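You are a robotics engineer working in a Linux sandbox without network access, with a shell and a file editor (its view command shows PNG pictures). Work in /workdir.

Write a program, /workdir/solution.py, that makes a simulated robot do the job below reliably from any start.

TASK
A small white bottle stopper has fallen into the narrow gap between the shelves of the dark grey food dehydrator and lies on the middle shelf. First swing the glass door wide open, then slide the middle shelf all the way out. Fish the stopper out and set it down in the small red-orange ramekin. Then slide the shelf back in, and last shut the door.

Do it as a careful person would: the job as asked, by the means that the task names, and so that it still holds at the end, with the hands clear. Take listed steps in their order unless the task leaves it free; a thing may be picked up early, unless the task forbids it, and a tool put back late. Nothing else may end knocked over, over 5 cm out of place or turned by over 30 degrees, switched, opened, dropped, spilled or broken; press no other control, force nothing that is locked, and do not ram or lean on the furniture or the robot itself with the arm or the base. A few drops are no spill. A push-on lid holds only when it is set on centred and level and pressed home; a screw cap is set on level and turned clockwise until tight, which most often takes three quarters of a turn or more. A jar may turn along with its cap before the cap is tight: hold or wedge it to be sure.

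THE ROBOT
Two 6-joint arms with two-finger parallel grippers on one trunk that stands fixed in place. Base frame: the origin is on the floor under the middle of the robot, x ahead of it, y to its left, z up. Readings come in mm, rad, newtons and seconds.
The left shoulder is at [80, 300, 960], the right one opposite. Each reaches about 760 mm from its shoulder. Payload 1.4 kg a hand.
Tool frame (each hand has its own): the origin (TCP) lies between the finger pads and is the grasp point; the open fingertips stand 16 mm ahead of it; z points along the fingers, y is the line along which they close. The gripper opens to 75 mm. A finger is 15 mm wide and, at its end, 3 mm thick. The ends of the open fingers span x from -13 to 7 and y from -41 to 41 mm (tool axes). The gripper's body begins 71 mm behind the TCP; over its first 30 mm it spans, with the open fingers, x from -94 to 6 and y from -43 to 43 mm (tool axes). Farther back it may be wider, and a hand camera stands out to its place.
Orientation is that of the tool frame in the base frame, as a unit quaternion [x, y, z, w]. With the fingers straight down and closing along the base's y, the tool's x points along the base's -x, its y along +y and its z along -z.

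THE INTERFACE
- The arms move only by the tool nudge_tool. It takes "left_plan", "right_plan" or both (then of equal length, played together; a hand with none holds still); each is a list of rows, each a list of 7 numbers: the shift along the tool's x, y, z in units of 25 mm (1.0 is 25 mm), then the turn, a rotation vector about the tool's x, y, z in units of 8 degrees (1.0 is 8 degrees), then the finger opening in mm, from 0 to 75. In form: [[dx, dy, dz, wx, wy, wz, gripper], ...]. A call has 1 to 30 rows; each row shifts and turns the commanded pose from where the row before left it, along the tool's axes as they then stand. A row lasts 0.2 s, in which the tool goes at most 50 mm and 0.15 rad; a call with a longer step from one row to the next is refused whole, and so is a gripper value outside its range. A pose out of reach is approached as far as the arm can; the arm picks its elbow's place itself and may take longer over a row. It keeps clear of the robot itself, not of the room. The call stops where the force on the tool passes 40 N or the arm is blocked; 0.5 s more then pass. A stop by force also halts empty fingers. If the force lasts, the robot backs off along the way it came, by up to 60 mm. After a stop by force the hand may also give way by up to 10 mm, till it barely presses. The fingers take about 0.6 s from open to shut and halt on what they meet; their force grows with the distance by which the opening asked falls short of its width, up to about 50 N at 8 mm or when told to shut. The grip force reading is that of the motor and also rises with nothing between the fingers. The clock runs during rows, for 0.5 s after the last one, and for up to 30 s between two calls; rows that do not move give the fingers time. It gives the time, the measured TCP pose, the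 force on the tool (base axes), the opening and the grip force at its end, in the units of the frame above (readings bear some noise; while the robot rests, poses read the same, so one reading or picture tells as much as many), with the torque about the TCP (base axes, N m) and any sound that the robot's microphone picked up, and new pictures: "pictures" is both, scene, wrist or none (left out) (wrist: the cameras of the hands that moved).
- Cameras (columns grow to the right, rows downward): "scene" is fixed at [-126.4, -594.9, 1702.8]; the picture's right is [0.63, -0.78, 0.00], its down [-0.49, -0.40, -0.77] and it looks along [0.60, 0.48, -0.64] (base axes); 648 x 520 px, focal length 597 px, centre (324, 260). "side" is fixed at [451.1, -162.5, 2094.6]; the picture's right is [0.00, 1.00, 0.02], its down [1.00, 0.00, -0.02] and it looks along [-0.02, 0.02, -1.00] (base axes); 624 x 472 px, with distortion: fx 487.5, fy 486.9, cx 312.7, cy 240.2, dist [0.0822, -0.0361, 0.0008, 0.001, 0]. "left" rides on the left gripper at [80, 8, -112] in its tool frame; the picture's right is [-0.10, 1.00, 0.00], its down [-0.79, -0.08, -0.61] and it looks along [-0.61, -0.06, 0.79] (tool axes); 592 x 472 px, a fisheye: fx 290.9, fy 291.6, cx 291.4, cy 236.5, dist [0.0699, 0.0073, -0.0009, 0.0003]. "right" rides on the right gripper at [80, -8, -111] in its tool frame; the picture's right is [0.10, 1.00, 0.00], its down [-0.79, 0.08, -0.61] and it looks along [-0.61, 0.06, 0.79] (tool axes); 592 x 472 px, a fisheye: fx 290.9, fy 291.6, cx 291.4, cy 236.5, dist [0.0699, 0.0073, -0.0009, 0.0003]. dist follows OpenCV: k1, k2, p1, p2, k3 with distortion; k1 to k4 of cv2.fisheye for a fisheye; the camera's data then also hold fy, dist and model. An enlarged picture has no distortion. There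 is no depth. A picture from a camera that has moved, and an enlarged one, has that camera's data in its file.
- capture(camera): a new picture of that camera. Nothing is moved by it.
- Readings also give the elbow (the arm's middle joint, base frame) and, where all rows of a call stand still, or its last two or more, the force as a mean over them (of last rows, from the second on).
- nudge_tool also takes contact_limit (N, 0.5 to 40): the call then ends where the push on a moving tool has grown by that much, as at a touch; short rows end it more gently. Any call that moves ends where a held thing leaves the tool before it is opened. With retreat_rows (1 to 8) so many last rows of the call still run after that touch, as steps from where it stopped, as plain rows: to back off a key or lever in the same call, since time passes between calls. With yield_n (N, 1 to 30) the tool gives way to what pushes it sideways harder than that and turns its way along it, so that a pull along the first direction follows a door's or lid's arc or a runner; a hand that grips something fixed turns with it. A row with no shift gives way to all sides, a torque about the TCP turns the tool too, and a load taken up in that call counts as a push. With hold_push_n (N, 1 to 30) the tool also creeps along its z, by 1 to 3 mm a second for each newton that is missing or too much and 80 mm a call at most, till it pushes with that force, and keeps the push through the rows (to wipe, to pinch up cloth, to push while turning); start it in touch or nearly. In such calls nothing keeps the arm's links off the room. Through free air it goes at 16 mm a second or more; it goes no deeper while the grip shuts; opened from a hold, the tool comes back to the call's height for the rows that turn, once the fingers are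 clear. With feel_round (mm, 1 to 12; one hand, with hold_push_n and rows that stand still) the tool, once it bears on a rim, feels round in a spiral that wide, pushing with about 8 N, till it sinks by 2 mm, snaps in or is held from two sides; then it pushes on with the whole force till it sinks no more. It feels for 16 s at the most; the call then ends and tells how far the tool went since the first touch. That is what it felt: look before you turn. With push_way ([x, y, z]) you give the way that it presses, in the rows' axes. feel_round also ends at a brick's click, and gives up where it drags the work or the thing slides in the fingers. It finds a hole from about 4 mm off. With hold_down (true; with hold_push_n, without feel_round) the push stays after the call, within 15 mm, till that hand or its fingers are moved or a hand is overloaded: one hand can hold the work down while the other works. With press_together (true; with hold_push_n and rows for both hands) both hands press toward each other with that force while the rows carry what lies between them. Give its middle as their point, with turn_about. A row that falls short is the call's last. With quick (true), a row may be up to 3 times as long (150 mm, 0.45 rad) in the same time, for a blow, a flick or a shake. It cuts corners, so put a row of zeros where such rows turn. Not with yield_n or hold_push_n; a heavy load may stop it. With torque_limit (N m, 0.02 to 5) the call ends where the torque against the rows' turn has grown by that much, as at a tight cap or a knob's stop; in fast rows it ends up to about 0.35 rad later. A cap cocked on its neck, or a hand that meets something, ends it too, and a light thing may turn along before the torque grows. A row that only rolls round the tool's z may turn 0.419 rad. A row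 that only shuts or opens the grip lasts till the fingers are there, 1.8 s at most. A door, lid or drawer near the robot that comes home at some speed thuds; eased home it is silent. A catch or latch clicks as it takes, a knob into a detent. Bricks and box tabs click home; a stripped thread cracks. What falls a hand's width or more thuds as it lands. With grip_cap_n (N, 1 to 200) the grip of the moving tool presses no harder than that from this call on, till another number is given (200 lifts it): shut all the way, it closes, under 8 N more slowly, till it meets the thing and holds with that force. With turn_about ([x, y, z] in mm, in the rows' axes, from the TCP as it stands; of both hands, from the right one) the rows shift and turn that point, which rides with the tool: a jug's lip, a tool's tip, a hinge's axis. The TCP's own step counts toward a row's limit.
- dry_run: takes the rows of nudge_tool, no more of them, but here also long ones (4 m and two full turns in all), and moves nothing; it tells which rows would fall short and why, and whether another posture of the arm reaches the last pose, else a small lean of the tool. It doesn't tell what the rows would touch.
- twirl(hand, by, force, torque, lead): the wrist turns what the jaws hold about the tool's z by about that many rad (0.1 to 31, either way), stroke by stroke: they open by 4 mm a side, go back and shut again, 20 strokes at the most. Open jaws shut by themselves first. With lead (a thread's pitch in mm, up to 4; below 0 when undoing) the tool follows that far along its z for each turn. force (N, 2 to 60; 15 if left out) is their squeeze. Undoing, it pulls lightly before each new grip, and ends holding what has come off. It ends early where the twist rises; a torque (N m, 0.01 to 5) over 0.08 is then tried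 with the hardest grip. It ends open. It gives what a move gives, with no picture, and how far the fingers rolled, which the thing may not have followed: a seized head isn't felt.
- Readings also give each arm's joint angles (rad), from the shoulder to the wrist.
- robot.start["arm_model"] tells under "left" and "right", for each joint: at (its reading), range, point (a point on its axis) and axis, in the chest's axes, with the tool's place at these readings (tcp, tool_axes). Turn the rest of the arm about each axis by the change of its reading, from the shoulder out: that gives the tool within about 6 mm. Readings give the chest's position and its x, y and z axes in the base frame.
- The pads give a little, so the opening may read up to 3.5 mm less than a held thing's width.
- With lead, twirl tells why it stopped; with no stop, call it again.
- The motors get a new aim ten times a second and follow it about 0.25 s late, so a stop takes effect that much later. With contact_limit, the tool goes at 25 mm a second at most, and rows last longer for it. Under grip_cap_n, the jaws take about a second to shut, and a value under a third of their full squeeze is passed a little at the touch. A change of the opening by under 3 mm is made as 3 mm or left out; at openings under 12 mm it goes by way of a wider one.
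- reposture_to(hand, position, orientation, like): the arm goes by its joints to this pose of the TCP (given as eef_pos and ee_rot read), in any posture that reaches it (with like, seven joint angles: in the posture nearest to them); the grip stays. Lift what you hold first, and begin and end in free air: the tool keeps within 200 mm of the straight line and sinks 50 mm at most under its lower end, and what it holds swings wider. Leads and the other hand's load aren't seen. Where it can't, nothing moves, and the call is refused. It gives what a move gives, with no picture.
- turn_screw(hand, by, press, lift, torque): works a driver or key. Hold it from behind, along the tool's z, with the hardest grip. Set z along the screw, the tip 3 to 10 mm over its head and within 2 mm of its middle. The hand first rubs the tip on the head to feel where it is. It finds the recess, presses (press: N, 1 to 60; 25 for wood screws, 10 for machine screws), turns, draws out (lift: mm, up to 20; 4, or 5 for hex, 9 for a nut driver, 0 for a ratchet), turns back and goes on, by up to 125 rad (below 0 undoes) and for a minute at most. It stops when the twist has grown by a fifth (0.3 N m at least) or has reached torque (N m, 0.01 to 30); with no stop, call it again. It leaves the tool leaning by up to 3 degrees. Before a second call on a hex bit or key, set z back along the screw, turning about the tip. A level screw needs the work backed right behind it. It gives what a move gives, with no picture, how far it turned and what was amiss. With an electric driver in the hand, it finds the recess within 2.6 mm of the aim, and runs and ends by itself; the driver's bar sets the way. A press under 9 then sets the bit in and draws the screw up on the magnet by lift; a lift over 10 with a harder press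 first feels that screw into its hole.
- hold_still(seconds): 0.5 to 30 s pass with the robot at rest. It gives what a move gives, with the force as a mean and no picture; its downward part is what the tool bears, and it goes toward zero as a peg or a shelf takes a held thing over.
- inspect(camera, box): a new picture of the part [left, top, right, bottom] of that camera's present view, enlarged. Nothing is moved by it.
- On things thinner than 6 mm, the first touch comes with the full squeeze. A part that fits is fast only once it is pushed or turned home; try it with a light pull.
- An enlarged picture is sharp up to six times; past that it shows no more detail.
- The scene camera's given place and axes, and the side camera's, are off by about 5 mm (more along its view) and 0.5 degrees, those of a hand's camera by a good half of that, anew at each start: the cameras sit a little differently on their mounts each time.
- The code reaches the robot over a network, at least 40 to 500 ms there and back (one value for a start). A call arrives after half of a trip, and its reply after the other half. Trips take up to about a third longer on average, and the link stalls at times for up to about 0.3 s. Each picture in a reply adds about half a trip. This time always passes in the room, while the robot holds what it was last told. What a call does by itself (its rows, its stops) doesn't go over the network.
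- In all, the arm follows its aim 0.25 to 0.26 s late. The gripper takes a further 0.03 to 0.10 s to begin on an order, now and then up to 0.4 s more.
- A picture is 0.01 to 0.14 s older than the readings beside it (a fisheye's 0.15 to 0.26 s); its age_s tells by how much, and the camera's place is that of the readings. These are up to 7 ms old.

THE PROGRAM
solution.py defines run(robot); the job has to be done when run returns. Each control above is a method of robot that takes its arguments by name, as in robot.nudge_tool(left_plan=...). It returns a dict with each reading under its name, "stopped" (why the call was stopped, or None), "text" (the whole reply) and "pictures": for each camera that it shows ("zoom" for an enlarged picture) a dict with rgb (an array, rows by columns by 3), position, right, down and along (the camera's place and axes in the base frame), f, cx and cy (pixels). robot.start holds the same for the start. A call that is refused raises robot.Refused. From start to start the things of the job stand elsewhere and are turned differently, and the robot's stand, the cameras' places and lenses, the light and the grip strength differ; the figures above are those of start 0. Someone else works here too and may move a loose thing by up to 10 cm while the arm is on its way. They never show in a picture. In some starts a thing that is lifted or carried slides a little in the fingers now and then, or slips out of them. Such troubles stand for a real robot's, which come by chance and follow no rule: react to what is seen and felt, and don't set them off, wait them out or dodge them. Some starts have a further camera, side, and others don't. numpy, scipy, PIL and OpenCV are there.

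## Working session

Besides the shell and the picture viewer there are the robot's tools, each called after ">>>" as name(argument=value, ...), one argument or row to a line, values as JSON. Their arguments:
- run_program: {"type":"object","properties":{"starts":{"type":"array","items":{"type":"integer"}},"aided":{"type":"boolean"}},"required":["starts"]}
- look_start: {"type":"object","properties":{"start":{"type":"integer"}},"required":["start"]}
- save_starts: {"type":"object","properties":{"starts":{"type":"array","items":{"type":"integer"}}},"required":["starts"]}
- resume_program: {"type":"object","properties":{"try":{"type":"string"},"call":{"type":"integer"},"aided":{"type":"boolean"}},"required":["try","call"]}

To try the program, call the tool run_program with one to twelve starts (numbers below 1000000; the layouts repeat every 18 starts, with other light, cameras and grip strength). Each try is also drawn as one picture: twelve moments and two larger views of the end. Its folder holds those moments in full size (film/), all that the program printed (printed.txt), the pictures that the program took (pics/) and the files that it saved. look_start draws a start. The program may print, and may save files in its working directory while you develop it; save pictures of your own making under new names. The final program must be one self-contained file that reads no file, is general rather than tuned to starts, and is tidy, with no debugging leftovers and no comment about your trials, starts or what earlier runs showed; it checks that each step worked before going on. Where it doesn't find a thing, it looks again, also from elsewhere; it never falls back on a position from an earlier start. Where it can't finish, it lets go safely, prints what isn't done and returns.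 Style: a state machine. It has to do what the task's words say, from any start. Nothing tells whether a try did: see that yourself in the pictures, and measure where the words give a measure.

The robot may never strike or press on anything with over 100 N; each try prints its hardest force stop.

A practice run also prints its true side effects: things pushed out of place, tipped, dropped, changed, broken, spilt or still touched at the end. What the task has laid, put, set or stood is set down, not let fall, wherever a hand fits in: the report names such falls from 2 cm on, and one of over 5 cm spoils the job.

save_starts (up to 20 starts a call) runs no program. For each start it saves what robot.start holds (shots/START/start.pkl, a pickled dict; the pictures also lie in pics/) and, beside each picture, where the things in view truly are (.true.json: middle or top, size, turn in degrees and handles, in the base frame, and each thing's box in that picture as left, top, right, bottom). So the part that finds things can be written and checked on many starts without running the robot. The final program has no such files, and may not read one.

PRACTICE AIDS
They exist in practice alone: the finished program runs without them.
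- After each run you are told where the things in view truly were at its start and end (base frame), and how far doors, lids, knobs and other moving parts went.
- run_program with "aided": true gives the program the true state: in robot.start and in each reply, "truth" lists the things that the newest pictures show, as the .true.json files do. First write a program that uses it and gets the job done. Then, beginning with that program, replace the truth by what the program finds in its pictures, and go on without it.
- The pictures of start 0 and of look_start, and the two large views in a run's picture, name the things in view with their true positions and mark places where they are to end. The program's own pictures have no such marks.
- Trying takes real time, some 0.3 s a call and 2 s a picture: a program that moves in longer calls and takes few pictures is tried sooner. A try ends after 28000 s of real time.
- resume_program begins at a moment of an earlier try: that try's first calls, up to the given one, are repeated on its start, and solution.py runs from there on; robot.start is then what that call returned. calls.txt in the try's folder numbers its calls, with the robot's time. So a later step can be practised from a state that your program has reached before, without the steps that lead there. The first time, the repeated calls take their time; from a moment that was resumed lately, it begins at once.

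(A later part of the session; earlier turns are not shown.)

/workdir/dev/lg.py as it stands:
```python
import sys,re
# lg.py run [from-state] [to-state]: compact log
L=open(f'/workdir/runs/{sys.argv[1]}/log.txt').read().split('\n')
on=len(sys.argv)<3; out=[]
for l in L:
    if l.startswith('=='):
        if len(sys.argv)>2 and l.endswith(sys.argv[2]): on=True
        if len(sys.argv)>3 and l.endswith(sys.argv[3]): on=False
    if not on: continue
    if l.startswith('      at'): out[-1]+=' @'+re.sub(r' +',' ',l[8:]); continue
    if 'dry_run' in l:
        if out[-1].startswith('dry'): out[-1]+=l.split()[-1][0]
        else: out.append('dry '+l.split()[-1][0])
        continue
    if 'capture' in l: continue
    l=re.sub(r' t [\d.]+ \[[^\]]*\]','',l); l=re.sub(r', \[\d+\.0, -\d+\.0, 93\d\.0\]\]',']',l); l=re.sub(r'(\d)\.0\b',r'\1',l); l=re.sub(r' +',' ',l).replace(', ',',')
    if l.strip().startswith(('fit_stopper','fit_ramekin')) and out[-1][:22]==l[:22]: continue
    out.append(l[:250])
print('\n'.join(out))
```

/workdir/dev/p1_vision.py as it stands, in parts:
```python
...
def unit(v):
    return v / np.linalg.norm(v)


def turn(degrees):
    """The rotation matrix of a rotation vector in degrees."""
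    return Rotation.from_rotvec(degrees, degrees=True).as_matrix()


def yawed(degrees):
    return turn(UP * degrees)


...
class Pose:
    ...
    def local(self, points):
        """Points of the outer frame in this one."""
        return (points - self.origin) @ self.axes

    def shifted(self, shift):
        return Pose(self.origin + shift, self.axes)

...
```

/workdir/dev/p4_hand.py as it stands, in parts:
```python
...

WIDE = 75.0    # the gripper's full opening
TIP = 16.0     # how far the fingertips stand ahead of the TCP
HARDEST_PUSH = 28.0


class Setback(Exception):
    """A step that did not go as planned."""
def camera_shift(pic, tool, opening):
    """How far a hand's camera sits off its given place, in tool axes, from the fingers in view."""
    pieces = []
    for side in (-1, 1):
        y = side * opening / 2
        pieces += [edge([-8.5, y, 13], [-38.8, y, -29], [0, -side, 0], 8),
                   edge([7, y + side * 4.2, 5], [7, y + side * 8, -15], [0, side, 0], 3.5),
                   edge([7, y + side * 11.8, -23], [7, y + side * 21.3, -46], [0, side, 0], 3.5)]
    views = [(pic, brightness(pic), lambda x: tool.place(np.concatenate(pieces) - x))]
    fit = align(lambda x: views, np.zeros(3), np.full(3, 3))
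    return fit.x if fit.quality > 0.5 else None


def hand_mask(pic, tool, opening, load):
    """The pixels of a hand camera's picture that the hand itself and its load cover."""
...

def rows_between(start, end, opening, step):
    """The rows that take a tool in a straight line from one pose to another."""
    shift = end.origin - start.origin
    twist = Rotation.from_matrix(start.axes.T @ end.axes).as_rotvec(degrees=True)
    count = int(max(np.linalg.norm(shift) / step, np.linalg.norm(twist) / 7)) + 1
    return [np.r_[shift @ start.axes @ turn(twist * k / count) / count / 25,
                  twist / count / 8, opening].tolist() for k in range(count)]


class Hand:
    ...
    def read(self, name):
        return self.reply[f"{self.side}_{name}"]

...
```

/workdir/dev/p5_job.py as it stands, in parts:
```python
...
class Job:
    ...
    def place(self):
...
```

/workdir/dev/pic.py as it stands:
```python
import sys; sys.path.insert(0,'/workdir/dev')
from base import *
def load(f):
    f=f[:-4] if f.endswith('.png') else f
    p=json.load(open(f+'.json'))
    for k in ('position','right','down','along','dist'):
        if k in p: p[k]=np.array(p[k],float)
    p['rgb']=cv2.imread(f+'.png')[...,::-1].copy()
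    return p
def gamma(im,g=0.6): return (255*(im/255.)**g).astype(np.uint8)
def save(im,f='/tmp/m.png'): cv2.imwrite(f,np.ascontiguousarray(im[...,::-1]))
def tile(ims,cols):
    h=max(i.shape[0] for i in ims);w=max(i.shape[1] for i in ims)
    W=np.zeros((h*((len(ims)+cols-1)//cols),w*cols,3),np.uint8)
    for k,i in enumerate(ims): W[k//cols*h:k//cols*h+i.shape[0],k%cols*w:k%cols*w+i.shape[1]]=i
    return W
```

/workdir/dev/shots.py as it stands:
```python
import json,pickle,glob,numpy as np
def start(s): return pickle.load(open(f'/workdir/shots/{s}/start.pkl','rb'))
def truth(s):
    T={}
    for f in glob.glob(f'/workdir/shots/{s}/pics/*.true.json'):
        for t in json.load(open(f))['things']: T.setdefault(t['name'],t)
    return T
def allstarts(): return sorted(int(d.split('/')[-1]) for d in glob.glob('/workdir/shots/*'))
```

```bash
cd /workdir && cat > /tmp/t1.py <<'EOF'
import re,glob,ast
import numpy as np
for r in sorted(glob.glob('/workdir/runs/01[56]_*')):
    L=open(r+'/log.txt').read().split('\n'); on=False; print(r[-12:])
    out=[]
    for l in L:
        if l.startswith('=='): on=l.endswith('PLACE')
        if not on: continue
        m=re.match(r'(\d+) r (\d+) t ([\d.]+) (\[[^\]]*\]) F (\[[^\]]*\]) g ([\d.]+) [\d.]+ (\[.*?\]\])',l)
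        if m and float(m[6])<20:
            p=np.array(eval(m[4])); t=eval(m[7]); out.append('%s/%s x%d dz%d'%(m[1],m[2],p[0],t[2][2]-p[2]))
        m=re.match(r"(\d+) capture \{[^}]*\} (\[.*\]\])",l)
        if m and out: t=eval(m[2]); out[-1]+='>%d'%(t[2][2]-p[2])
    print('  ',' | '.join(out))
EOF
python3 /tmp/t1.py
```

```text
s/015_start0
   62/8 x452 dz-26 | 63/6 x553 dz-26>-26 | 66/4 x647 dz-27>-27 | 74/7 x745 dz-47>-30 | 77/7 x752 dz-28 | 78/2 x748 dz-29 | 79/2 x745 dz-28 | 80/1 x747 dz-27 | 81/2 x748 dz-26 | 82/1 x748 dz-28 | 83/1 x746 dz-28>-27>-40
/015_start16
   73/8 x562 dz-11 | 74/5 x613 dz-11>-12 | 77/5 x674 dz8>-11 | 91/9 x803 dz15>1 | 106/2 x809 dz-4>-3 | 120/1 x801 dz-6>-6 | 123/3 x789 dz-7>-7>-42
s/016_start1
   62/8 x460 dz-16 | 64/6 x564 dz-16>-16 | 68/5 x698 dz-15>-14 | 79/6 x765 dz-15>-15 | 82/5 x763 dz-15 | 83/1 x762 dz-15 | 84/1 x762 dz-15>-40
s/016_start2
   65/8 x462 dz-13 | 67/5 x595 dz-13>-12 | 71/4 x701 dz-12>-11 | 79/6 x775 dz-14>-16 | 82/5 x779 dz-14 | 83/1 x775 dz-15 | 84/1 x774 dz-14 | 85/1 x775 dz-13 | 86/2 x776 dz-14 | 87/1 x775 dz-14 | 88/1 x776 dz-14>-40
s/016_start3
   66/8 x497 dz-30 | 68/2 x527 dz-30>-30 | 72/6 x703 dz-37>-31 | 80/5 x754 dz-75>-68 | 84/5 x671 dz33>0
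s/016_start5
   65/8 x509 dz-20 | 67/4 x596 dz-20>-20 | 72/5 x721 dz-18>-18 | 85/6 x794 dz-16>-16 | 88/3 x797 dz-16 | 89/1 x797 dz-17 | 90/2 x796 dz-18 | 91/2 x796 dz-16 | 92/2 x796 dz-17 | 93/1 x796 dz-16>-57
s/016_start6
   60/8 x453 dz-25 | 62/3 x524 dz-25>-24 | 66/6 x673 dz-24>-24 | 73/6 x749 dz-35>-27 | 76/6 x748 dz-27 | 77/2 x746 dz-27 | 78/2 x748 dz-26 | 79/3 x747 dz-27 | 80/2 x747 dz-26>-49
s/016_start7
   58/8 x451 dz-22 | 60/3 x460 dz-22>-22 | 64/6 x616 dz-21>-21 | 69/7 x713 dz-34>-19 | 72/9 x720 dz-24 | 73/1 x715 dz-25 | 74/1 x714 dz-24 | 75/1 x711 dz-24 | 76/1 x715 dz-23 | 77/2 x714 dz-24 | 78/1 x714 dz-23>-26
s/016_start8
   59/8 x451 dz-28 | 61/5 x546 dz-27>-27 | 65/5 x672 dz-29>-29 | 74/7 x762 dz-54>-30 | 77/6 x768 dz-29 | 78/1 x767 dz-30 | 79/1 x767 dz-31 | 80/1 x767 dz-31 | 81/1 x764 dz-31 | 82/1 x766 dz-30>-74
s/016_start9
   67/8 x460 dz-5 | 69/4 x570 dz-6>-6 | 73/5 x714 dz6>-6 | 85/5 x776 dz18>8 | 88/5 x772 dz-4 | 89/1 x778 dz0>-34
```

```bash
cd /workdir && cat dev/kin.py; python3 - <<'EOF'
import pickle,numpy as np
s=pickle.load(open('/workdir/shots/0/start.pkl','rb'))
m=s['arm_model']['right']
print(m if not isinstance(m,dict) else {k:v for k,v in m.items()})
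EOF
```

```text
import numpy as np, pickle, sys
sys.path.insert(0,'/workdir/dev')
from base import *
from scipy.optimize import least_squares
st=pickle.load(open('/workdir/shots/0/start.pkl','rb'))
class Arm:
    def __init__(s,side,st=st):
        m=st['arm_model'][side]; k=[0,1,3,4,5,6]
        s.at=np.array(m['at'])[k]; s.rng=np.array(m['range'])[k]
        s.pt=np.array(m['point'])[k]+st['chest position']; s.ax=np.array(m['axis'])[k]
        s.ax/=np.linalg.norm(s.ax,axis=1)[:,None]
        s.tcp=np.array(m['tcp'])+st['chest position']; s.R=Rot.from_matrix(np.array(m['tool_axes']).T).as_matrix()
    def fk(s,q,pts=False):
        R=np.eye(3);t=np.zeros(3);P=[]
        for i in range(6):
            P.append(R@s.pt[i]+t)
            Ri=Rot.from_rotvec(s.ax[i]*(q[i]-s.at[i])).as_matrix()
            t=t+R@(s.pt[i]-Ri@s.pt[i]); R=R@Ri
        if pts: return np.array(P)
        return R@s.tcp+t,R@s.R
    def ik(s,p,R,q0=None):
        q0=s.at if q0 is None else q0
        def f(q):
            a,A=s.fk(q); return np.r_[a-p,200*Rot.from_matrix(A@R.T).as_rotvec()]
        lo=s.rng[:,0].copy(); lo[2]=0.26
        r=least_squares(f,np.clip(q0,lo+1e-3,s.rng[:,1]-1e-3),bounds=(lo,s.rng[:,1]))
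        return r.x,np.linalg.norm(r.fun)
def rz(a): return Rot.from_euler('z',a,degrees=True).as_matrix()
PIV=[(587,128),(637,78),(637,128),(687,128),(537,-22)]
if __name__=='__main__':
    np.set_printoptions(precision=2)
    A=Arm('right'); 
    print(A.fk([0.66,0.236,1.576,0.419,1.963,0.291])[0])
    for pv in PIV:
        print(pv)
        for th,hd,pi in [(0,0,30),(30,0,30),(50,0,30),(70,0,30),(90,0,30),(90,10,30),(100,-10,30),(110,-20,30),(110,-10,45),(110,-20,60),(110,0,60)]:
            p=np.r_[pv,1034]+rz(-th)@[-31,-268,0]
            q,e=A.ik(p,tool_axes(hd,pi))
            print('  ',th,hd,pi,p.round(),q,round(e,1),A.fk(q,True)[3].round(),A.fk(q,True)[4].round())
{'at': [-0.00105, 0.1384, 0.0, 2.06472, 0.92904, 1.56591, -0.00244], 'range': [[-2.58309, 3.01942], [-1.53589, 2.05949], [0.0, 0.0], [0.03491, 3.05433], [-1.53589, 1.53589], [0.03491, 3.10669], [-2.05949, 2.05949]], 'point': [[60.0, -300.0, -40.9], [80.0, -300.0, 0.0], [80.0, -300.0, 0.0], [116.4, -300.0, 261.5], [349.5, -300.3, 165.1], [389.7, -300.3, 91.4], [350.6, -300.1, 55.8]], 'axis': [[0.0, 0.0, 1.0], [0.001, 1.0, 0.0], [0.0, 0.0, 0.0], [0.001, 1.0, 0.0], [0.001, 1.0, 0.0], [-1.0, 0.001, -0.0094], [0.0094, 0.0049, -0.9999]], 'slides': [False, False, False, False, False, False, False], 'tcp': [307.8, -299.5, -75.6], 'tool_axes': [[-1.0, -0.0014, -0.0094], [-0.0014, 1.0, 0.0048], [0.0094, 0.0049, -0.9999]]}
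```

```bash
cd /workdir && python3 dev/lg.py 016_start8 PICK PUSH_SHELF | cut -c1-230; python3 dev/lg.py 016_start5 PULL_SHELF PICK | cut -c1-200
```

```text
== State.PICK
 fit_hand [ -0.1 0.1 -0.2 0. -0.1 -0. 109.5 178.8] q 0.61 [0.55,0.8,0.6] 0.2s
 fit_stopper [ 469.7 -26.6 1022.2] tilt [ 0. 0. 10.] q 0.92
 fit_stopper [ 471.6 -25.2 1021.4] tilt [-0. -0. 10.] q 0.89
 find_stopper [ 469.7 -26.6 1022.2] 0.4s
dry oo
50 r 4 F [-5.7,-3,-5.3] g 39.8 0.1 [110,180,[467,-20,1038],0]  @ [ 453.3 -38.1 1087.2] lag [ 2.7 -0.1 -0.1] 
 fit_hand [ -2.1 0.4 2.1 -0.1 0.1 -0.1 109.6 178.8] q 0.58 [0.53,0.77,0.53] 0.3s
 fit_stopper [ 469.7 -26.7 1022.7] tilt [-0. 0. 10.] q 0.85
 fit_stopper [ 470.4 -26.1 1022.3] tilt [-0. -0. 10.] q 0.85
 find_stopper [ 469.7 -26.7 1022.7] 0.5s
53 r 5 F [-1.7,-1.5,0.5] g 39.8 0 [110,180,[467,-20,1038],0]  @ [ 462. -32.8 1060.1] lag [ 2. 1.3 -6.2] 
54 r 2 F [1,-0.2,1.8] g 39.8 0.1 [110,180,[467,-20,1038],0]  @ [ 464.5 -30.8 1051.9] lag [ 1.5 0.7 -6.2] 
 fit_stopper [ 469.5 -26.4 1022.5] tilt [ 0.1 0.1 10. ] q 0.88
57 r 1 F [0.5,0.9,2.5] g 14.8 20.3 [110,180,[467,-19,1038],0]  @ [ 464.5 -30.3 1050.7] lag [ 1.5 0.2 -5. ] 
58 r 5 F [-7.8,-4.1,-6.6] g 14.8 20 [110,180,[466,-20,1077],0]  @ [ 464.7 -31.6 1090.1] lag [1.3 1.5 0.6] 
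== State.PLACE
59 r 8 F [5.2,2.6,3.8] g 14.8 20.3 [110,180,[463,-243,1068],6]  @ [ 457.9 -257.2 1080.3] lag [1. 0.5 2.8] 
dry o
61 r 5 F [-1.6,0.8,-0.6] g 14.8 19.9 [110,180,[558,-340,1057],7]  @ [ 552.4 -354.4 1068.6] lag [ 6.2 -0.2 -0.5] 
 fit_ramekin [ 787. -394.3 915.7] [-6.1 -1.6 7.6 -1.5 -0.4 -0. ] q 0.63 [0.56,0.59,0.8]
 fit_ramekin [ 781.6 -393.3 917.9] [26.5 -5. -6.8 -1.1 -0.6 -0. ] q 0.65 [0.59,0.59,0.81]
 fit_ramekin [ 701.9 -382.8 918. ] [-15.4 1.1 -23.2 -1.3 1.3 -0. ] q 0.35 [0.1,0.42,0.52]
 fit_ramekin [ 829.5 -402.5 894.2] [-17.6 2.2 -13.9 -2.1 1.6 -0. ] q 0.57 [0.53,0.55,0.68]
 fit_ramekin [ 792.5 -397.6 912.3] [-11.3 1.5 -12.4 -0.9 -0.3 0. ] q 0.62 [0.67,0.5,0.73]
 fit_ramekin [ 780.7 -392.5 918.4] [ 20.2 1. -22.8 -1.1 -0.8 -0. ] q 0.60 [0.53,0.55,0.8]
 find_ramekin [ 781.6 -393.3 917.9] 1.2s
 find_clutter 200 0.0s
dry o
65 r 5 F [-11.1,2.3,-4] g 14.8 20.4 [110,180,[688,-364,1033],16]  @ [ 678.6 -378.6 1045.7] lag [ 3.9 -1.5 -2.8] 
 fit_ramekin [ 792.4 -398.8 912.7] [ 4.7 -5.5 -5.2 -3.5 -1.7 -0. ] q 0.68 [0.75,0.62,0.68]
 fit_ramekin [ 792. -398.7 912.8] [ 29. -7.9 -16. -3.5 -1.6 -0. ] q 0.68 [0.74,0.64,0.67]
 fit_ramekin [ 764.6 -401.4 921. ] [ 26.3 -13. -18.7 -2.6 1.1 0. ] q 0.51 [0.42,0.45,0.63]
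 fit_ramekin [ 792.7 -398.8 912.5] [-43. 18.5 -5.3 -3.5 -1.6 -0. ] q 0.68 [0.75,0.63,0.67]
 fit_ramekin [ 792.3 -398.8 912.7] [-13.9 13.7 -16.1 -3.5 -1.7 0. ] q 0.68 [0.74,0.63,0.68]
 fit_ramekin [ 752.3 -401. 923.2] [-24.4 6.6 -16.5 -0.5 0.3 -0. ] q 0.46 [0.37,0.41,0.58]
 find_ramekin [ 792.4 -398.8 912.7] 1.2s
dry ssssso
74 r 7 F [-9.9,2.3,-2.1] g 14.8 20.9 [110,180,[773,-380,962],26]  @ [ 768.2 -397.4 999.7] lag [ 2.8 -2.1 -5.1] 
 fit_ramekin [ 793.7 -396.9 915.4] [ 1.3 1.9 2.8 -3.5 -1.5 -0. ] q 0.71 [0.64,0.69,0.78]
77 r 6 F [-4,0.8,-0.7] g 14.8 20.2 [110,180,[784,-382,950],27] ['stopped in row 6 (right hand): the arm was blocked (hand on something outside); the commanded pose is now the measured one'] @ [ 774.8 -397.9 963.5] lag [0. 0. 0.] S
78 r 1 F [-13.1,1.3,-2.7] g 14.8 20.2 [110,180,[783,-382,950],27]  @ [ 773.7 -397. 964.1] lag [-1.4 -0.6 6.3] 
79 r 1 F [11.5,-1.3,1.6] g 14.8 20.3 [110,180,[781,-382,961],27]  @ [ 773.2 -397.8 976.1] lag [-2.2 -0.5 0.5] 
80 r 1 F [12,-1.3,0.7] g 14.8 20.1 [110,180,[782,-382,948],27]  @ [ 773.2 -398.1 963.2] lag [-3.1 0. 7.7] 
81 r 1 F [-8.7,2.4,-3.2] g 14.8 20.5 [110,180,[779,-382,952],26]  @ [ 770.5 -397.2 967.1] lag [-1.3 -0.4 10.9] 
82 r 1 F [-12.3,1.9,-2.4] g 14.8 20.2 [110,180,[781,-382,977],28]  @ [ 772.1 -397.7 990.8] lag [-1. -0.3 -9.5] 
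RELEASE [-21.4 -0.7 54.9] [-21.6 -0.8 75.4] [-4. -6. 42.] [-8.5 0. 40.8]
83 r 1 F [-8.9,2.4,-1.6] g 26.9 0 [110,180,[788,-368,933],112]  @ [ 772.1 -398. 989.5] lag [-1. -0. -8.2] 
84 r 5 F [7.2,-0.1,0.9] g 26.9 0 [110,180,[788,-368,933],112]  @ [ 758.4 -396. 1009.7] lag [-2.2 -0. 11.6] 
dry ssso
89 r 6 F [5.5,0,2.7] g 26.9 0.1 [110,180,[788,-368,933],112]  @ [ 627.4 -376. 1097.8] lag [-2.1 2. 7.6] 
 fit_ramekin [ 796.7 -397.8 910.1] [-3. -6.9 -5.4 -1.4 -0.9 0. ] q 0.67 [0.66,0.65,0.69]
 fit_ramekin [ 795.8 -397.6 910.5] [ 27.1 -9.4 -24. -1.3 -0.8 0. ] q 0.67 [0.66,0.65,0.69]
 fit_ramekin [ 723.3 -396.1 941.1] [-14.4 -10.4 -12.4 2.2 -2.7 0. ] q 0.43 [0.3,0.48,0.49]
 fit_ramekin [ 853.4 -412.8 910.4] [-0.3 -4. -5.1 0.8 -1. -0. ] q 0.44 [0.23,0.53,0.57]
 fit_ramekin [ 799.2 -398.9 937.2] [-18.1 5.6 2.8 0.6 -1. 0. ] q 0.37 [0.13,0.53,0.45]
 fit_ramekin [ 749.7 -388. 963.7] [-31.2 12.1 10.2 0.7 0.3 -0. ] q 0.39 [0.19,0.51,0.47]
 find_ramekin [ 796.7 -397.8 910.1] 1.0s
== State.PULL_SHELF
25 r 15 F [2.9,1.6,0.9] g 51.7 0 [110,0,[697,-20,1038],0]  @ [ 522.5 -72.3 1054.8] lag [-1.1 0.9 -5.4] 
 fit_hand [ 3.4 -0.9 2.3 1.2 -0.4 0.1 109.6 -0. ] q 0.72 [0.72,0,0.72] 0.5s
28 r 3 F [-7.2,-3.2,0.4] g 51.7 0 [110,0,[697,-20,1038],0]  @ [ 598.7 -44. 1040. ] lag [ 2.6 1.5 -5.6] 
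 fit_hand [ -0.3 1. 0.2 0. 0.2 0. 109.6 -0. ] q 0.66 [0.67,0,0.63] 0.2s
31 r 5 F [-9.1,-3.4,2] g 51.7 0 [110,0,[697,-20,1038],0]  @ [ 640.3 -26.2 1039.3] lag [ 3.3 -1.1 -4.9] 
32 r 1 F [-4.4,-2,1] g 51.7 0 [110,0,[697,-20,1038],0]  @ [ 643.8 -27.1 1032.3] lag [ 3.2 -1.2 -2.7] 
33 r 1 F [-9.8,-3.2,-0.4] g 19.7 59.6 [110,-0,[697,-20,1038],0]  @ [ 644.2 -27.1 1035.9] lag [ 2.8 -1.2 -6.3] 
34 r 18 F [6.4,3.7,-0.2] g 19.7 59.9 [110,168.5,[528,-20,1038],0]  @ [ 475.2 -23.9 1036.2] lag [-2.2 -3.9 -6.6] 
35 r 2 F [6.4,3.3,-1.5] g 19.7 60.3 [110,172.7,[524,-20,1038],0]  @ [ 470.9 -23.6 1036.2] lag [-2.9 -4.2 -6.6] 
36 r 2 F [3.5,2.4,0.9] g 19.6 59.9 [110,178.7,[518,-20,1038],0]  @ [ 465.5 -24.2 1036.1] lag [-2.5 -3.8 -6.5] 
37 r 2 F [9.2,6,0.2] g 19.6 59.5 [110,180,[517,-20,1038],0]  @ [ 463.4 -23.2 1036.4] lag [-5.4 -4.6 -6.8] 
38 r 2 F [16.9,9.6,-1.1] g 19.7 60.1 [110,180,[517,-20,1038],0]  @ [ 462.6 -23.1 1036.6] lag [-9.6 -5. -7.1] 
39 r 2 F [24.2,13.1,0.2] g 19.7 59.4 [110,180,[517,-20,1038],0]  @ [ 462.1 -23.1 1036.9] lag [-14.1 -5.4 -7.6] 
40 r 2 F [8.7,2.8,0] g 19.6 59.7 [110,180,[517,-20,1038],0]  @ [ 462.8 -22.9 1036.6] lag [-5.7 -0.2 0.3] 
41 r 1 F [0.1,0.4,0.3] g 51.6 0.1 [110,180,[517,-20,1038],0]  @ [ 463.4 -22.8 1036.2] lag [-6.3 -0.3 0.7] 
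42 r 4 F [4.9,1.1,-1.5] g 51.6 0.1 [110,180,[517,-20,1038],0]  @ [ 424.8 -40.8 1032.8] lag [-3.5 -1.2 1.6] 
43 r 18 F [-5.5,-4.3,-5.7] g 39.6 0 [110,180,[517,-20,1038],0]  @ [ 462.7 -64.7 1118.6] lag [-0.2 0.9 -2.2] 
 fit_hand [ -3. -0.5 -1. -1.2 0.1 -0.7 109.7 179.5] q 0.63 [0.57,0.78,0.61] 0.3s
```

```bash
cd /workdir && grep RELEASE runs/01[56]_*/log.txt | sed 's/ \+/ /g'; cat /tmp/r3.py; cat dev/dbg.py; cat dev/mont.py
```

```text
runs/015_start0/log.txt:RELEASE [-19.2 5.9 54.3] [-20.4 6.7 46.8] [ 2. 0. 10.] [-7.5 2.7 12. ]
runs/015_start16/log.txt:RELEASE [-31.9 11.1 63.4] [-32.6 10.5 61.8] [-19. 2. 33.] [-17.2 3.6 31.4]
runs/016_start1/log.txt:RELEASE [-26.4 5.9 58.4] [-26. 6.8 57.7] [-7. 0. 23.] [-11.9 3.5 22.9]
runs/016_start2/log.txt:RELEASE [-19.6 5.8 56.8] [-19.5 6.2 60.6] [-5. 4. 24.] [-6.3 1.9 24.9]
runs/016_start5/log.txt:RELEASE [-31.8 8.3 69.4] [-31.7 8.4 70.9] [-9. 2. 39.] [-16. 2.5 38.6]
runs/016_start6/log.txt:RELEASE [-15.6 3. 54.7] [-16. 2.8 56.1] [-1. -1. 21.] [-3.6 0.8 21.6]
runs/016_start7/log.txt:RELEASE [-10.5 0.8 40.5] [-11.5 0.9 37.8] [ 3. -1. 1.] [-1.7 0.1 1.4]
runs/016_start8/log.txt:RELEASE [-21.4 -0.7 54.9] [-21.6 -0.8 75.4] [-4. -6. 42.] [-8.5 0. 40.8]
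runs/016_start9/log.txt:RELEASE [-29.2 2.5 60.9] [-27.6 2.3 61.7] [-9. 3. 33.] [-13.2 -0.1 27.7]
exec(open('/workdir/dev/dbg.py').read())
ims=[]
for fn in sys.argv[1:]:
    a,k,T=loadcall(fn); p=a[0]
    o=find_ramekin(*a); pose,fit=fit_ramekin(p,o,(3,3,3))
    print(fn,pose.origin,fit.x[3:5],[round(float(fit.quality_of(i)),2) for i in range(3)])
    K=400/np.ptp(project(p,pose.place(surface(RAMEKIN[0])))[:,0])
    im=cv2.resize(gamma(p['rgb'],.7),None,fx=K,fy=K,interpolation=cv2.INTER_CUBIC)
    raw=im.copy()
    for v in (1,2):
        off=(fit.view<v).sum(); im=draw(p,LAST['views'][v][2](fit.x),fit,k=K,im=im,off=off)
    u,v=(project(p,pose.origin+24*UP)*K).astype(int)
    cut=lambda im:cv2.getRectSubPix(im,(460,330),(float(u),float(v)))[::-1,::-1]
    ims.append(np.vstack([cut(raw),cut(im)]))
save(tile(ims,4))
import sys,glob,json,pickle,time; sys.path.insert(0,'/workdir/dev')
exec(''.join(open(f).read() for f in sorted(glob.glob('/workdir/dev/p[0-9]_*.py'))))
from pic import load,gamma,save,tile
from shots import start,truth,allstarts
np.set_printoptions(precision=1,suppress=True,linewidth=200)
def draw(pic, segs, f=None, g=0.7, k=1, off=0, im=None):
    if im is None:
        im = (255 * (pic['rgb'] / 255.) ** g).astype(np.uint8)
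        if k != 1: im = cv2.resize(im, None, fx=k, fy=k, interpolation=cv2.INTER_CUBIC)
    uv = (project(pic, segs[:,:2]) + .5) * k - .5
    for i, (a, b) in enumerate(uv):
        if not np.isfinite([a, b]).all() or abs(np.array([a, b])).max() > 5000: continue
        col = (0, 255, 255) if f is None else ((0, 255, 0) if f.support[i+off] > .35 else (255, 0, 0) if f.seen[i+off] else (0, 0, 255))
        a, b = a + (b - a) * .25, a + (b - a) * .75
        cv2.line(im, tuple(np.rint(a * 16).astype(int)), tuple(np.rint(b * 16).astype(int)), col, 1, cv2.LINE_AA, 4)
    return im
def label(im,t):
    im=np.ascontiguousarray(im); cv2.putText(im,str(t),(4,14),0,.5,(255,255,0),1); return im
def unplain(v):
    if isinstance(v,tuple) and len(v)==3 and isinstance(v[0],str) and v[0]=='Pose': return Pose(v[1],v[2])
    if isinstance(v,dict): return {q:unplain(w) for q,w in v.items()}
    if isinstance(v,list): return [unplain(w) for w in v]
    return v
def loadcall(f):
    a,k,T=pickle.load(open(f,'rb')); return unplain(a),unplain(k),T
LAST={}
_ao=align_once
def align_once(views,*a):
    LAST['views']=list(views); return _ao(LAST['views'],*a)
def overlay(f,k=1.5,g=.55,view=0):
    pic,image,model=LAST['views'][view]
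    im=(255*(pic['rgb']/255.)**g).astype(np.uint8)
    if 'hidden' in pic: im[pic['hidden']]=im[pic['hidden']]*[1,.7,1]
    im=cv2.resize(im,None,fx=k,fy=k,interpolation=cv2.INTER_CUBIC)
    im=draw(pic,np.concatenate([v[2](f.x) for v in LAST['views'] if v[0] is pic]),f,k=k,im=im)
    return np.ascontiguousarray(im[::-1,::-1]) if 'tool' in pic else im
import sys
from PIL import Image, ImageDraw
import os
def mont(files,out,cols=3,rot=True,scale=1.0):
    ims=[]
    for f in files:
        im=Image.open(f).convert('RGB')
        if rot and (f.endswith('_right.png') or f.endswith('_left.png')): im=im.rotate(180)
        if scale!=1: im=im.resize((int(im.width*scale),int(im.height*scale)),Image.LANCZOS)
        ImageDraw.Draw(im).text((3,3),f.replace('runs/','').replace('pics/',''),fill=(255,255,0))
        ims.append(im)
    w=max(i.width for i in ims);h=max(i.height for i in ims)
    cols=min(cols,len(ims))
    W=Image.new('RGB',(w*cols,h*((len(ims)+cols-1)//cols)))
    for i,im in enumerate(ims): W.paste(im,((i%cols)*w,(i//cols)*h))
    W.save(out)
if __name__=='__main__':
    mont(sys.argv[3:],'/tmp/m.png',int(sys.argv[1]),scale=float(sys.argv[2]))
```

```bash
cd /workdir && mkdir -p dev/old && cp dev/p[1-5]_*.py dev/old/ && python3 - <<'EOF'
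import re
s=open('dev/p4_hand.py').read()
a=s.index('def rows_between'); 
new='''def twist_between(start, end):
    return Rotation.from_matrix(start.axes.T @ end.axes).as_rotvec(degrees=True)


class Hand:
    """One arm. Its poses are what the motors read, corrected by what its camera has shown."""

    def __init__(self, robot, side):
        self.robot, self.side, self.reply = robot, side, robot.start
        self.aim, self.asked_opening, self.load, self.clicked = self.reading, WIDE, None, False
        self.offset, self.skew, self.mount = np.zeros(3), np.eye(3), np.zeros(3)
        self.shoulder = vec(*robot.start["chest position"]) + [80, 300 if side == "left" else -300, 0]

    def read(self, name):
        return self.reply[f"{self.side}_{name}"]

    @property
    def reading(self):
        return Pose(vec(*self.read("eef_pos")), Rotation.from_quat(self.read("ee_rot")).as_matrix())

    @property
    def pose(self):
        return Pose(self.reading.origin + self.offset, self.skew @ self.reading.axes)

    @property
    def opening(self):
        return self.read("opening")

    @property
    def lag(self):
        """From where the tool is to where it is told to be."""
        return self.aim.origin - self.reading.origin

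    def correct(self, shift, twist):
        self.offset, self.skew = self.offset + shift, turn(twist) @ self.skew

    def aim_for(self, pose):
        return Pose(pose.origin - self.offset, self.skew.T @ pose.axes)

    def heading_to(self, point):
        x, y, _ = point - self.shoulder
        return np.degrees(np.arctan2(y, x))

    def plan(self, aims):
        """The rows that lead from the present aim through further ones."""
        rows = [np.r_[a.local(b.origin) / 25, twist_between(a, b) / 8, self.asked_opening].tolist()
                for a, b in zip([self.aim, *aims], aims)]
        return {f"{self.side}_plan": rows}

    def paced(self, start, end, step):
        """Aims one row apart on the straight way between two poses.

        They lie closer where the arm is nearly straight, as its links would fall behind there.
        """
        shift, twist, parts = end.origin - start.origin, twist_between(start, end), np.linspace(0, 1, 201)
        wrists = Rotation.from_rotvec(np.outer(parts, twist), degrees=True).apply(WRIST)
        spans = np.linalg.norm(start.place(wrists) + np.outer(parts, shift) - self.shoulder, axis=1)
        leverage = (1 - np.minimum(spans / ARM, 0.995) ** 2) ** -0.5
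        even = max(np.linalg.norm(shift) / step, np.linalg.norm(twist) / 7, 0.1) / 200
        rows = np.r_[0, np.cumsum(np.maximum(4 * abs(np.diff(leverage)), even))]
        return [Pose(start.origin + shift * part, start.axes @ turn(twist * part))
                for part in np.interp(np.linspace(0, rows[-1], int(rows[-1]) + 2)[1:], rows, parts)]

    def steer(self, goals, step=30.0, opening=None, **options):
        """Command poses in the motors' terms; False where the move ended early."""
        if opening is not None:
            self.asked_opening = opening
        aims = [aim for a, b in zip([self.aim, *goals], goals) for aim in self.paced(a, b, step)]
        for first in range(0, len(aims), 30):
            self.reply = self.robot.nudge_tool(**self.plan(aims[first:first + 30]), **options)
            self.clicked |= "click" in self.reply["text"]
            if self.reply["stopped"] or "out of reach" in self.reply["text"]:
                self.aim = self.reading
                return False
            self.aim = aims[first:first + 30][-1]
        return True

    def move(self, *poses, **options):
        return self.steer([self.aim_for(pose) for pose in poses], **options)

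    def travel(self, *poses, **options):
        """A move through free air, which nothing should stop."""
        for _ in range(2):
            if self.move(*poses, **options):
                return
            if self.reply["stopped"]:
                raise Setback(f"the {self.side} hand {self.reply['stopped']}")
            if np.linalg.norm(poses[-1].origin - self.pose.origin) < 25:
                return
        raise Setback(f"the {self.side} hand doesn't reach that far")

    def shift(self, shift, **options):
        return self.steer([self.aim.shifted(shift)], **options)

    def grip(self, opening, **options):
        self.steer([self.aim], opening=opening, **options)
        return self.opening

    def reaches(self, pose):
        """Whether a pose is in reach, with some room to make up for the soft joints."""
        aim = self.aim_for(pose.shifted(8 * unit(pose.origin - self.shoulder)))
        return "fall short" not in self.robot.dry_run(**self.plan([aim]))["text"]

    def drawn_in(self, pose):
        """The pose drawn towards the shoulder as far as it takes to reach it."""
        for _ in range(10):
            if self.reaches(pose):
                break
            pose = pose.shifted(yawed(self.heading_to(pose.origin)) @ [-20, 0, 0])
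        return pose

    def settle(self, pose, within):
        """Make up for the soft joints until the tool is at the pose's place."""
        for _ in range(6):
            miss = pose.origin - self.pose.origin
            if np.linalg.norm(miss) < within or np.linalg.norm(self.lag + miss) > 25:
                break
            self.shift(miss, step=8)

    def descend(self, pose):
        """Come down to a pose's place by degrees and never back up, or until something is met."""
        for short in (8, 0, 0, 0, 0, 0):
            miss = pose.origin - self.pose.origin
            down = max(-miss[2] - short, 0) if short else min(-miss[2], 3)
            if miss[2] > -2 or not self.shift(vec(*miss[:2] * (1 if short else 0.5), -down), step=5):
                break

    def lean(self, way, home):
        """Press on along a line, a little at a time, until home(the last gain) or a firm push."""
        start = self.reading.origin
        for _ in range(16):
            before = self.reading.origin
            astray = before - start - (before - start) @ way * way
            if (-way @ self.read("contact_force") > FIRM_PUSH or self.lag @ way > 30
                    or not self.shift(4 * way - 0.5 * astray, step=2.5)
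                    or home((self.reading.origin - before) @ way)):
                break

    def calibrate(self):
        pic = self.robot.capture(camera=self.side)["pictures"][self.side]
        self.mount = camera_shift(pic, self.reading, self.opening)

    def picture(self):
        """A picture of the hand's camera, with that camera's corrected place."""
        self.reply = self.robot.hold_still(seconds=0.8)
        pic, tool = dict(self.robot.capture(camera=self.side)["pictures"][self.side]), self.pose
        pic["position"] = tool.place(self.reading.local(vec(*pic["position"])) + self.mount)
        for axis in ("right", "down", "along"):
            pic[axis] = self.skew @ pic[axis]
        return dict(pic, tool=tool, hidden=hand_mask(pic, tool, self.opening, self.load))
'''
s=s[:a]+new
s=s.replace('''WIDE = 75.0    # the gripper's full opening
TIP = 16.0     # how far the fingertips stand ahead of the TCP
HARDEST_PUSH = 28.0
''','''WIDE = 75.0                  # the gripper's full opening
TIP = 16.0                   # how far the fingertips stand ahead of the TCP
WRIST = vec(-42, 0, -241)    # the wrist's first joint, in tool axes
ARM = 516.0                  # from the shoulder to that joint with the elbow straight
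FIRM_PUSH = 30.0             # newtons
''').replace("return fit.x if fit.quality > 0.5 else None","return fit.x if fit.quality > 0.5 else np.zeros(3)")
open('dev/p4_hand.py','w').write(s)
EOF
grep -h "stopped in row\|out of reach\|heard" runs/01*/log.txt | sed -E "s/.*\]\] //" | sed -E 's/[0-9]+/N/g' | sort | uniq -c | sort -rn | cut -c1-330 | head; grep -h "camera_shift" runs/01[56]*/log.txt | tr '\n' ' '; for r in runs/01[56]_*; do grep -E "^[0-9]+ r 18 " $r/log.txt | grep "g 19" | sed -E 's/.* F (\[[^]]*\]).*/\1/' | tr '\n' ' '; echo; done
```

```text
      8 ['heard: click']
      5 N r N t N.N [N.N, -N.N, N.N] F [-N.N, N.N, -N.N] g N.N N.N  ['right hand out of reach, approached as far as the arm can: row N (row N: the arm is stretched; short by N.N mm and N.N rad)']
      3 ['stopped in row N (right hand): the force on the tool passed its limit at N N (the readings are from after the stop); the commanded pose is now the measured one']
      3 ['right hand out of reach, approached as far as the arm can: row N (row N: the arm is stretched; short by N.N mm and N.N rad)']
      1 ['stopped in row N (right hand): the held thing left the tool; the commanded pose is now the measured one']
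      1 ['stopped in row N (right hand): the arm was blocked (hand on something outside); the commanded pose is now the measured one']
      1 ['right hand out of reach, approached as far as the arm can: row N (row N: joint N at its end (N is at the shoulder); short by N.N mm and N.N rad)']
      1 N r N t N.N [N.N, -N.N, N.N] F [N.N, N.N, -N.N] g N.N N.N  ['right hand out of reach, approached as far as the arm can: row N (row N: the arm is stretched; short by N.N mm and N.N rad)']
      1 N r N t N.N [N.N, -N.N, N.N] F [N.N, -N.N, -N.N] g N.N N.N  ['right hand out of reach, approached as far as the arm can: row N (row N: the arm is stretched; short by N.N mm and N.N rad)']
    camera_shift [-1.4 -1.1 -3.2] 0.0s     camera_shift [1.3 1.  1.9] 0.0s     camera_shift [-0.3 -0.6  2.5] 0.0s     camera_shift [ 4.8  0.5 -1.9] 0.0s     camera_shift [ 1.5  1.6 -0.7] 0.0s     camera_shift [-2.3  1.2  0. ] 0.0s     camera_shift [-2.3 -1.5  3.7] 0.1s     camera_shift [ 0.  -1.8 -1.5] 0.1s     camera_shift [ 4.1  1.4 -3.8] 0.0s     camera_shift [1.4 1.1 2.7] 0.0s     camera_shift [-1.6  3.   5.4] 0.0s     camera_shift [-0.1  0.6 -3.5] 0.1s     camera_shift [-3.3 -2.2  5.2] 0.0s     camera_shift [ 1.1 -1.4 -3.7] 0.1s     camera_shift [-3.3  0.7 -1.2] 0.0s     camera_shift [ 1.2 -2.7  0.1] 0.0s     camera_shift [ 0.4 -2.2  3.9] 0.0s     camera_shift [-0.   0.8 -1.1] 0.1s     camera_shift [-2.7 -2.1  4.2] 0.0s     camera_shift [-2.8  0.6  0.5] 0.1s [6.4, 4.4, 0.9] 
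[5.3, 2.9, 0.3] 
[3.9, 3.5, -0.4] [-8.5, -2.6, 0.5] 
[6.6, 2.4, -0.3] [-5.5, -2.1, -0.1] 
[7.2, 4.7, -0.1] 
[6.4, 3.7, -0.2] [-5.8, -2.7, 0.0] 
[4.1, 4.9, -0.8] [-6.6, -4.3, -0.1] 
[4.1, 1.6, 1.7] [-6.7, -2.7, -0.7] 
[5.5, 5.5, -0.1] [-8.8, -4.5, -0.4] 
[4.6, 2.9, 0.0] [-9.4, -4.2, 1.2] 
```

```bash
cd /workdir && grep -n "left the tool\|out of reach" runs/01[3-6]*/log.txt | cut -c1-330; python3 - <<'EOF'
s=open('/workdir/dev/p4_hand.py').read()
a=s.index('        for _ in range(2):\n            if self.move'); b=s.index('    def shift(self')
s=s[:a]+'''        if not self.move(*poses, **options):
            if self.reply["stopped"]:
                raise Setback(self.reply["stopped"])
            if np.linalg.norm(poses[-1].origin - self.pose.origin) > 30:
                raise Setback(f"the {self.side} hand doesn't reach that far")

'''+s[b:]
open('/workdir/dev/p4_hand.py','w').write(s)
EOF
```

```text
runs/014_start0/log.txt:37:37 r 2 t 131.3 [737.0, -386.7, 1014.6] F [-3.8, 0.5, -0.2] g 14.8 18.5  ['right hand out of reach, approached as far as the arm can: row 2 (row 2: the arm is stretched; short by 12.0 mm and 0.017 rad)']
runs/014_start0/log.txt:39:38 r 1 t 132.6 [735.2, -387.2, 999.3] F [-0.5, 0.5, -1.7] g 14.8 18.1  ['right hand out of reach, approached as far as the arm can: row 1 (row 1: the arm is stretched; short by 22.0 mm and 0.035 rad)']
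runs/014_start0/log.txt:41:39 r 2 t 133.7 [739.1, -387.9, 997.1] F [0.5, 1.1, -3.0] g 14.8 18.6  ['right hand out of reach, approached as far as the arm can: row 1 (row 1: the arm is stretched; short by 20.0 mm and 0.0 rad)']
runs/014_start0/log.txt:43:40 r 2 t 135.0 [739.5, -388.1, 997.0] F [-0.7, 0.3, -2.6] g 14.8 18.6  ['right hand out of reach, approached as far as the arm can: row 1 (row 1: the arm is stretched; short by 17.0 mm and 0.035 rad)']
runs/014_start0/log.txt:45:41 r 2 t 136.1 [740.7, -387.0, 995.7] F [0.9, -0.1, -1.5] g 14.8 18.0  ['right hand out of reach, approached as far as the arm can: row 1 (row 1: the arm is stretched; short by 24.0 mm and 0.035 rad)']
runs/014_start0/log.txt:47:42 r 2 t 137.2 [742.8, -389.2, 981.1] F [-1.5, 0.6, -4.4] g 14.8 18.5  ['right hand out of reach, approached as far as the arm can: row 1 (row 1: the arm is stretched; short by 18.0 mm and 0.052 rad)']
runs/014_start0/log.txt:49:43 r 3 t 138.3 [748.3, -389.6, 1006.1] F [-1.8, 0.8, -3.3] g 14.8 18.9  ['right hand out of reach, approached as far as the arm can: row 1 (row 1: the arm is stretched; short by 19.0 mm and 0.052 rad)']
runs/015_start0/log.txt:172:88 r 5 t 148.8 [688.7, -378.0, 1073.6] F [-6.8, 0.6, -1.9] g 26.6 0.0 [110.0, 180.0, [763.0, -397.0, 933.0], 0, [761.0, -391.0, 935.0]] ['right hand out of reach, approached as far as the arm can: row 3 (row 3: the arm is stretched; short by 17.0 mm and 0.07 rad)']
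runs/015_start16/log.txt:144:77 r 5 t 111.8 [674.9, -378.1, 1021.1] F [-0.3, -0.3, -0.3] g 15.1 16.0 [110.0, 180.0, [684.0, -376.0, 1030.0], 1, [816.0, -400.0, 935.0]] ['right hand out of reach, approached as far as the arm can: row 3 (row 3: the arm is stretched; short by 7.0 mm and 0.0 rad)']
runs/015_start16/log.txt:226:128 r 8 t 144.5 [742.4, -391.1, 1068.9] F [1.5, 0.4, 0.8] g 27.0 0.1 [110.0, 180.0, [820.0, -407.0, 933.0], 0, [816.0, -400.0, 935.0]] ['right hand out of reach, approached as far as the arm can: row 4 (row 4: the arm is stretched; short by 11.0 mm and 0.105 rad)']
```

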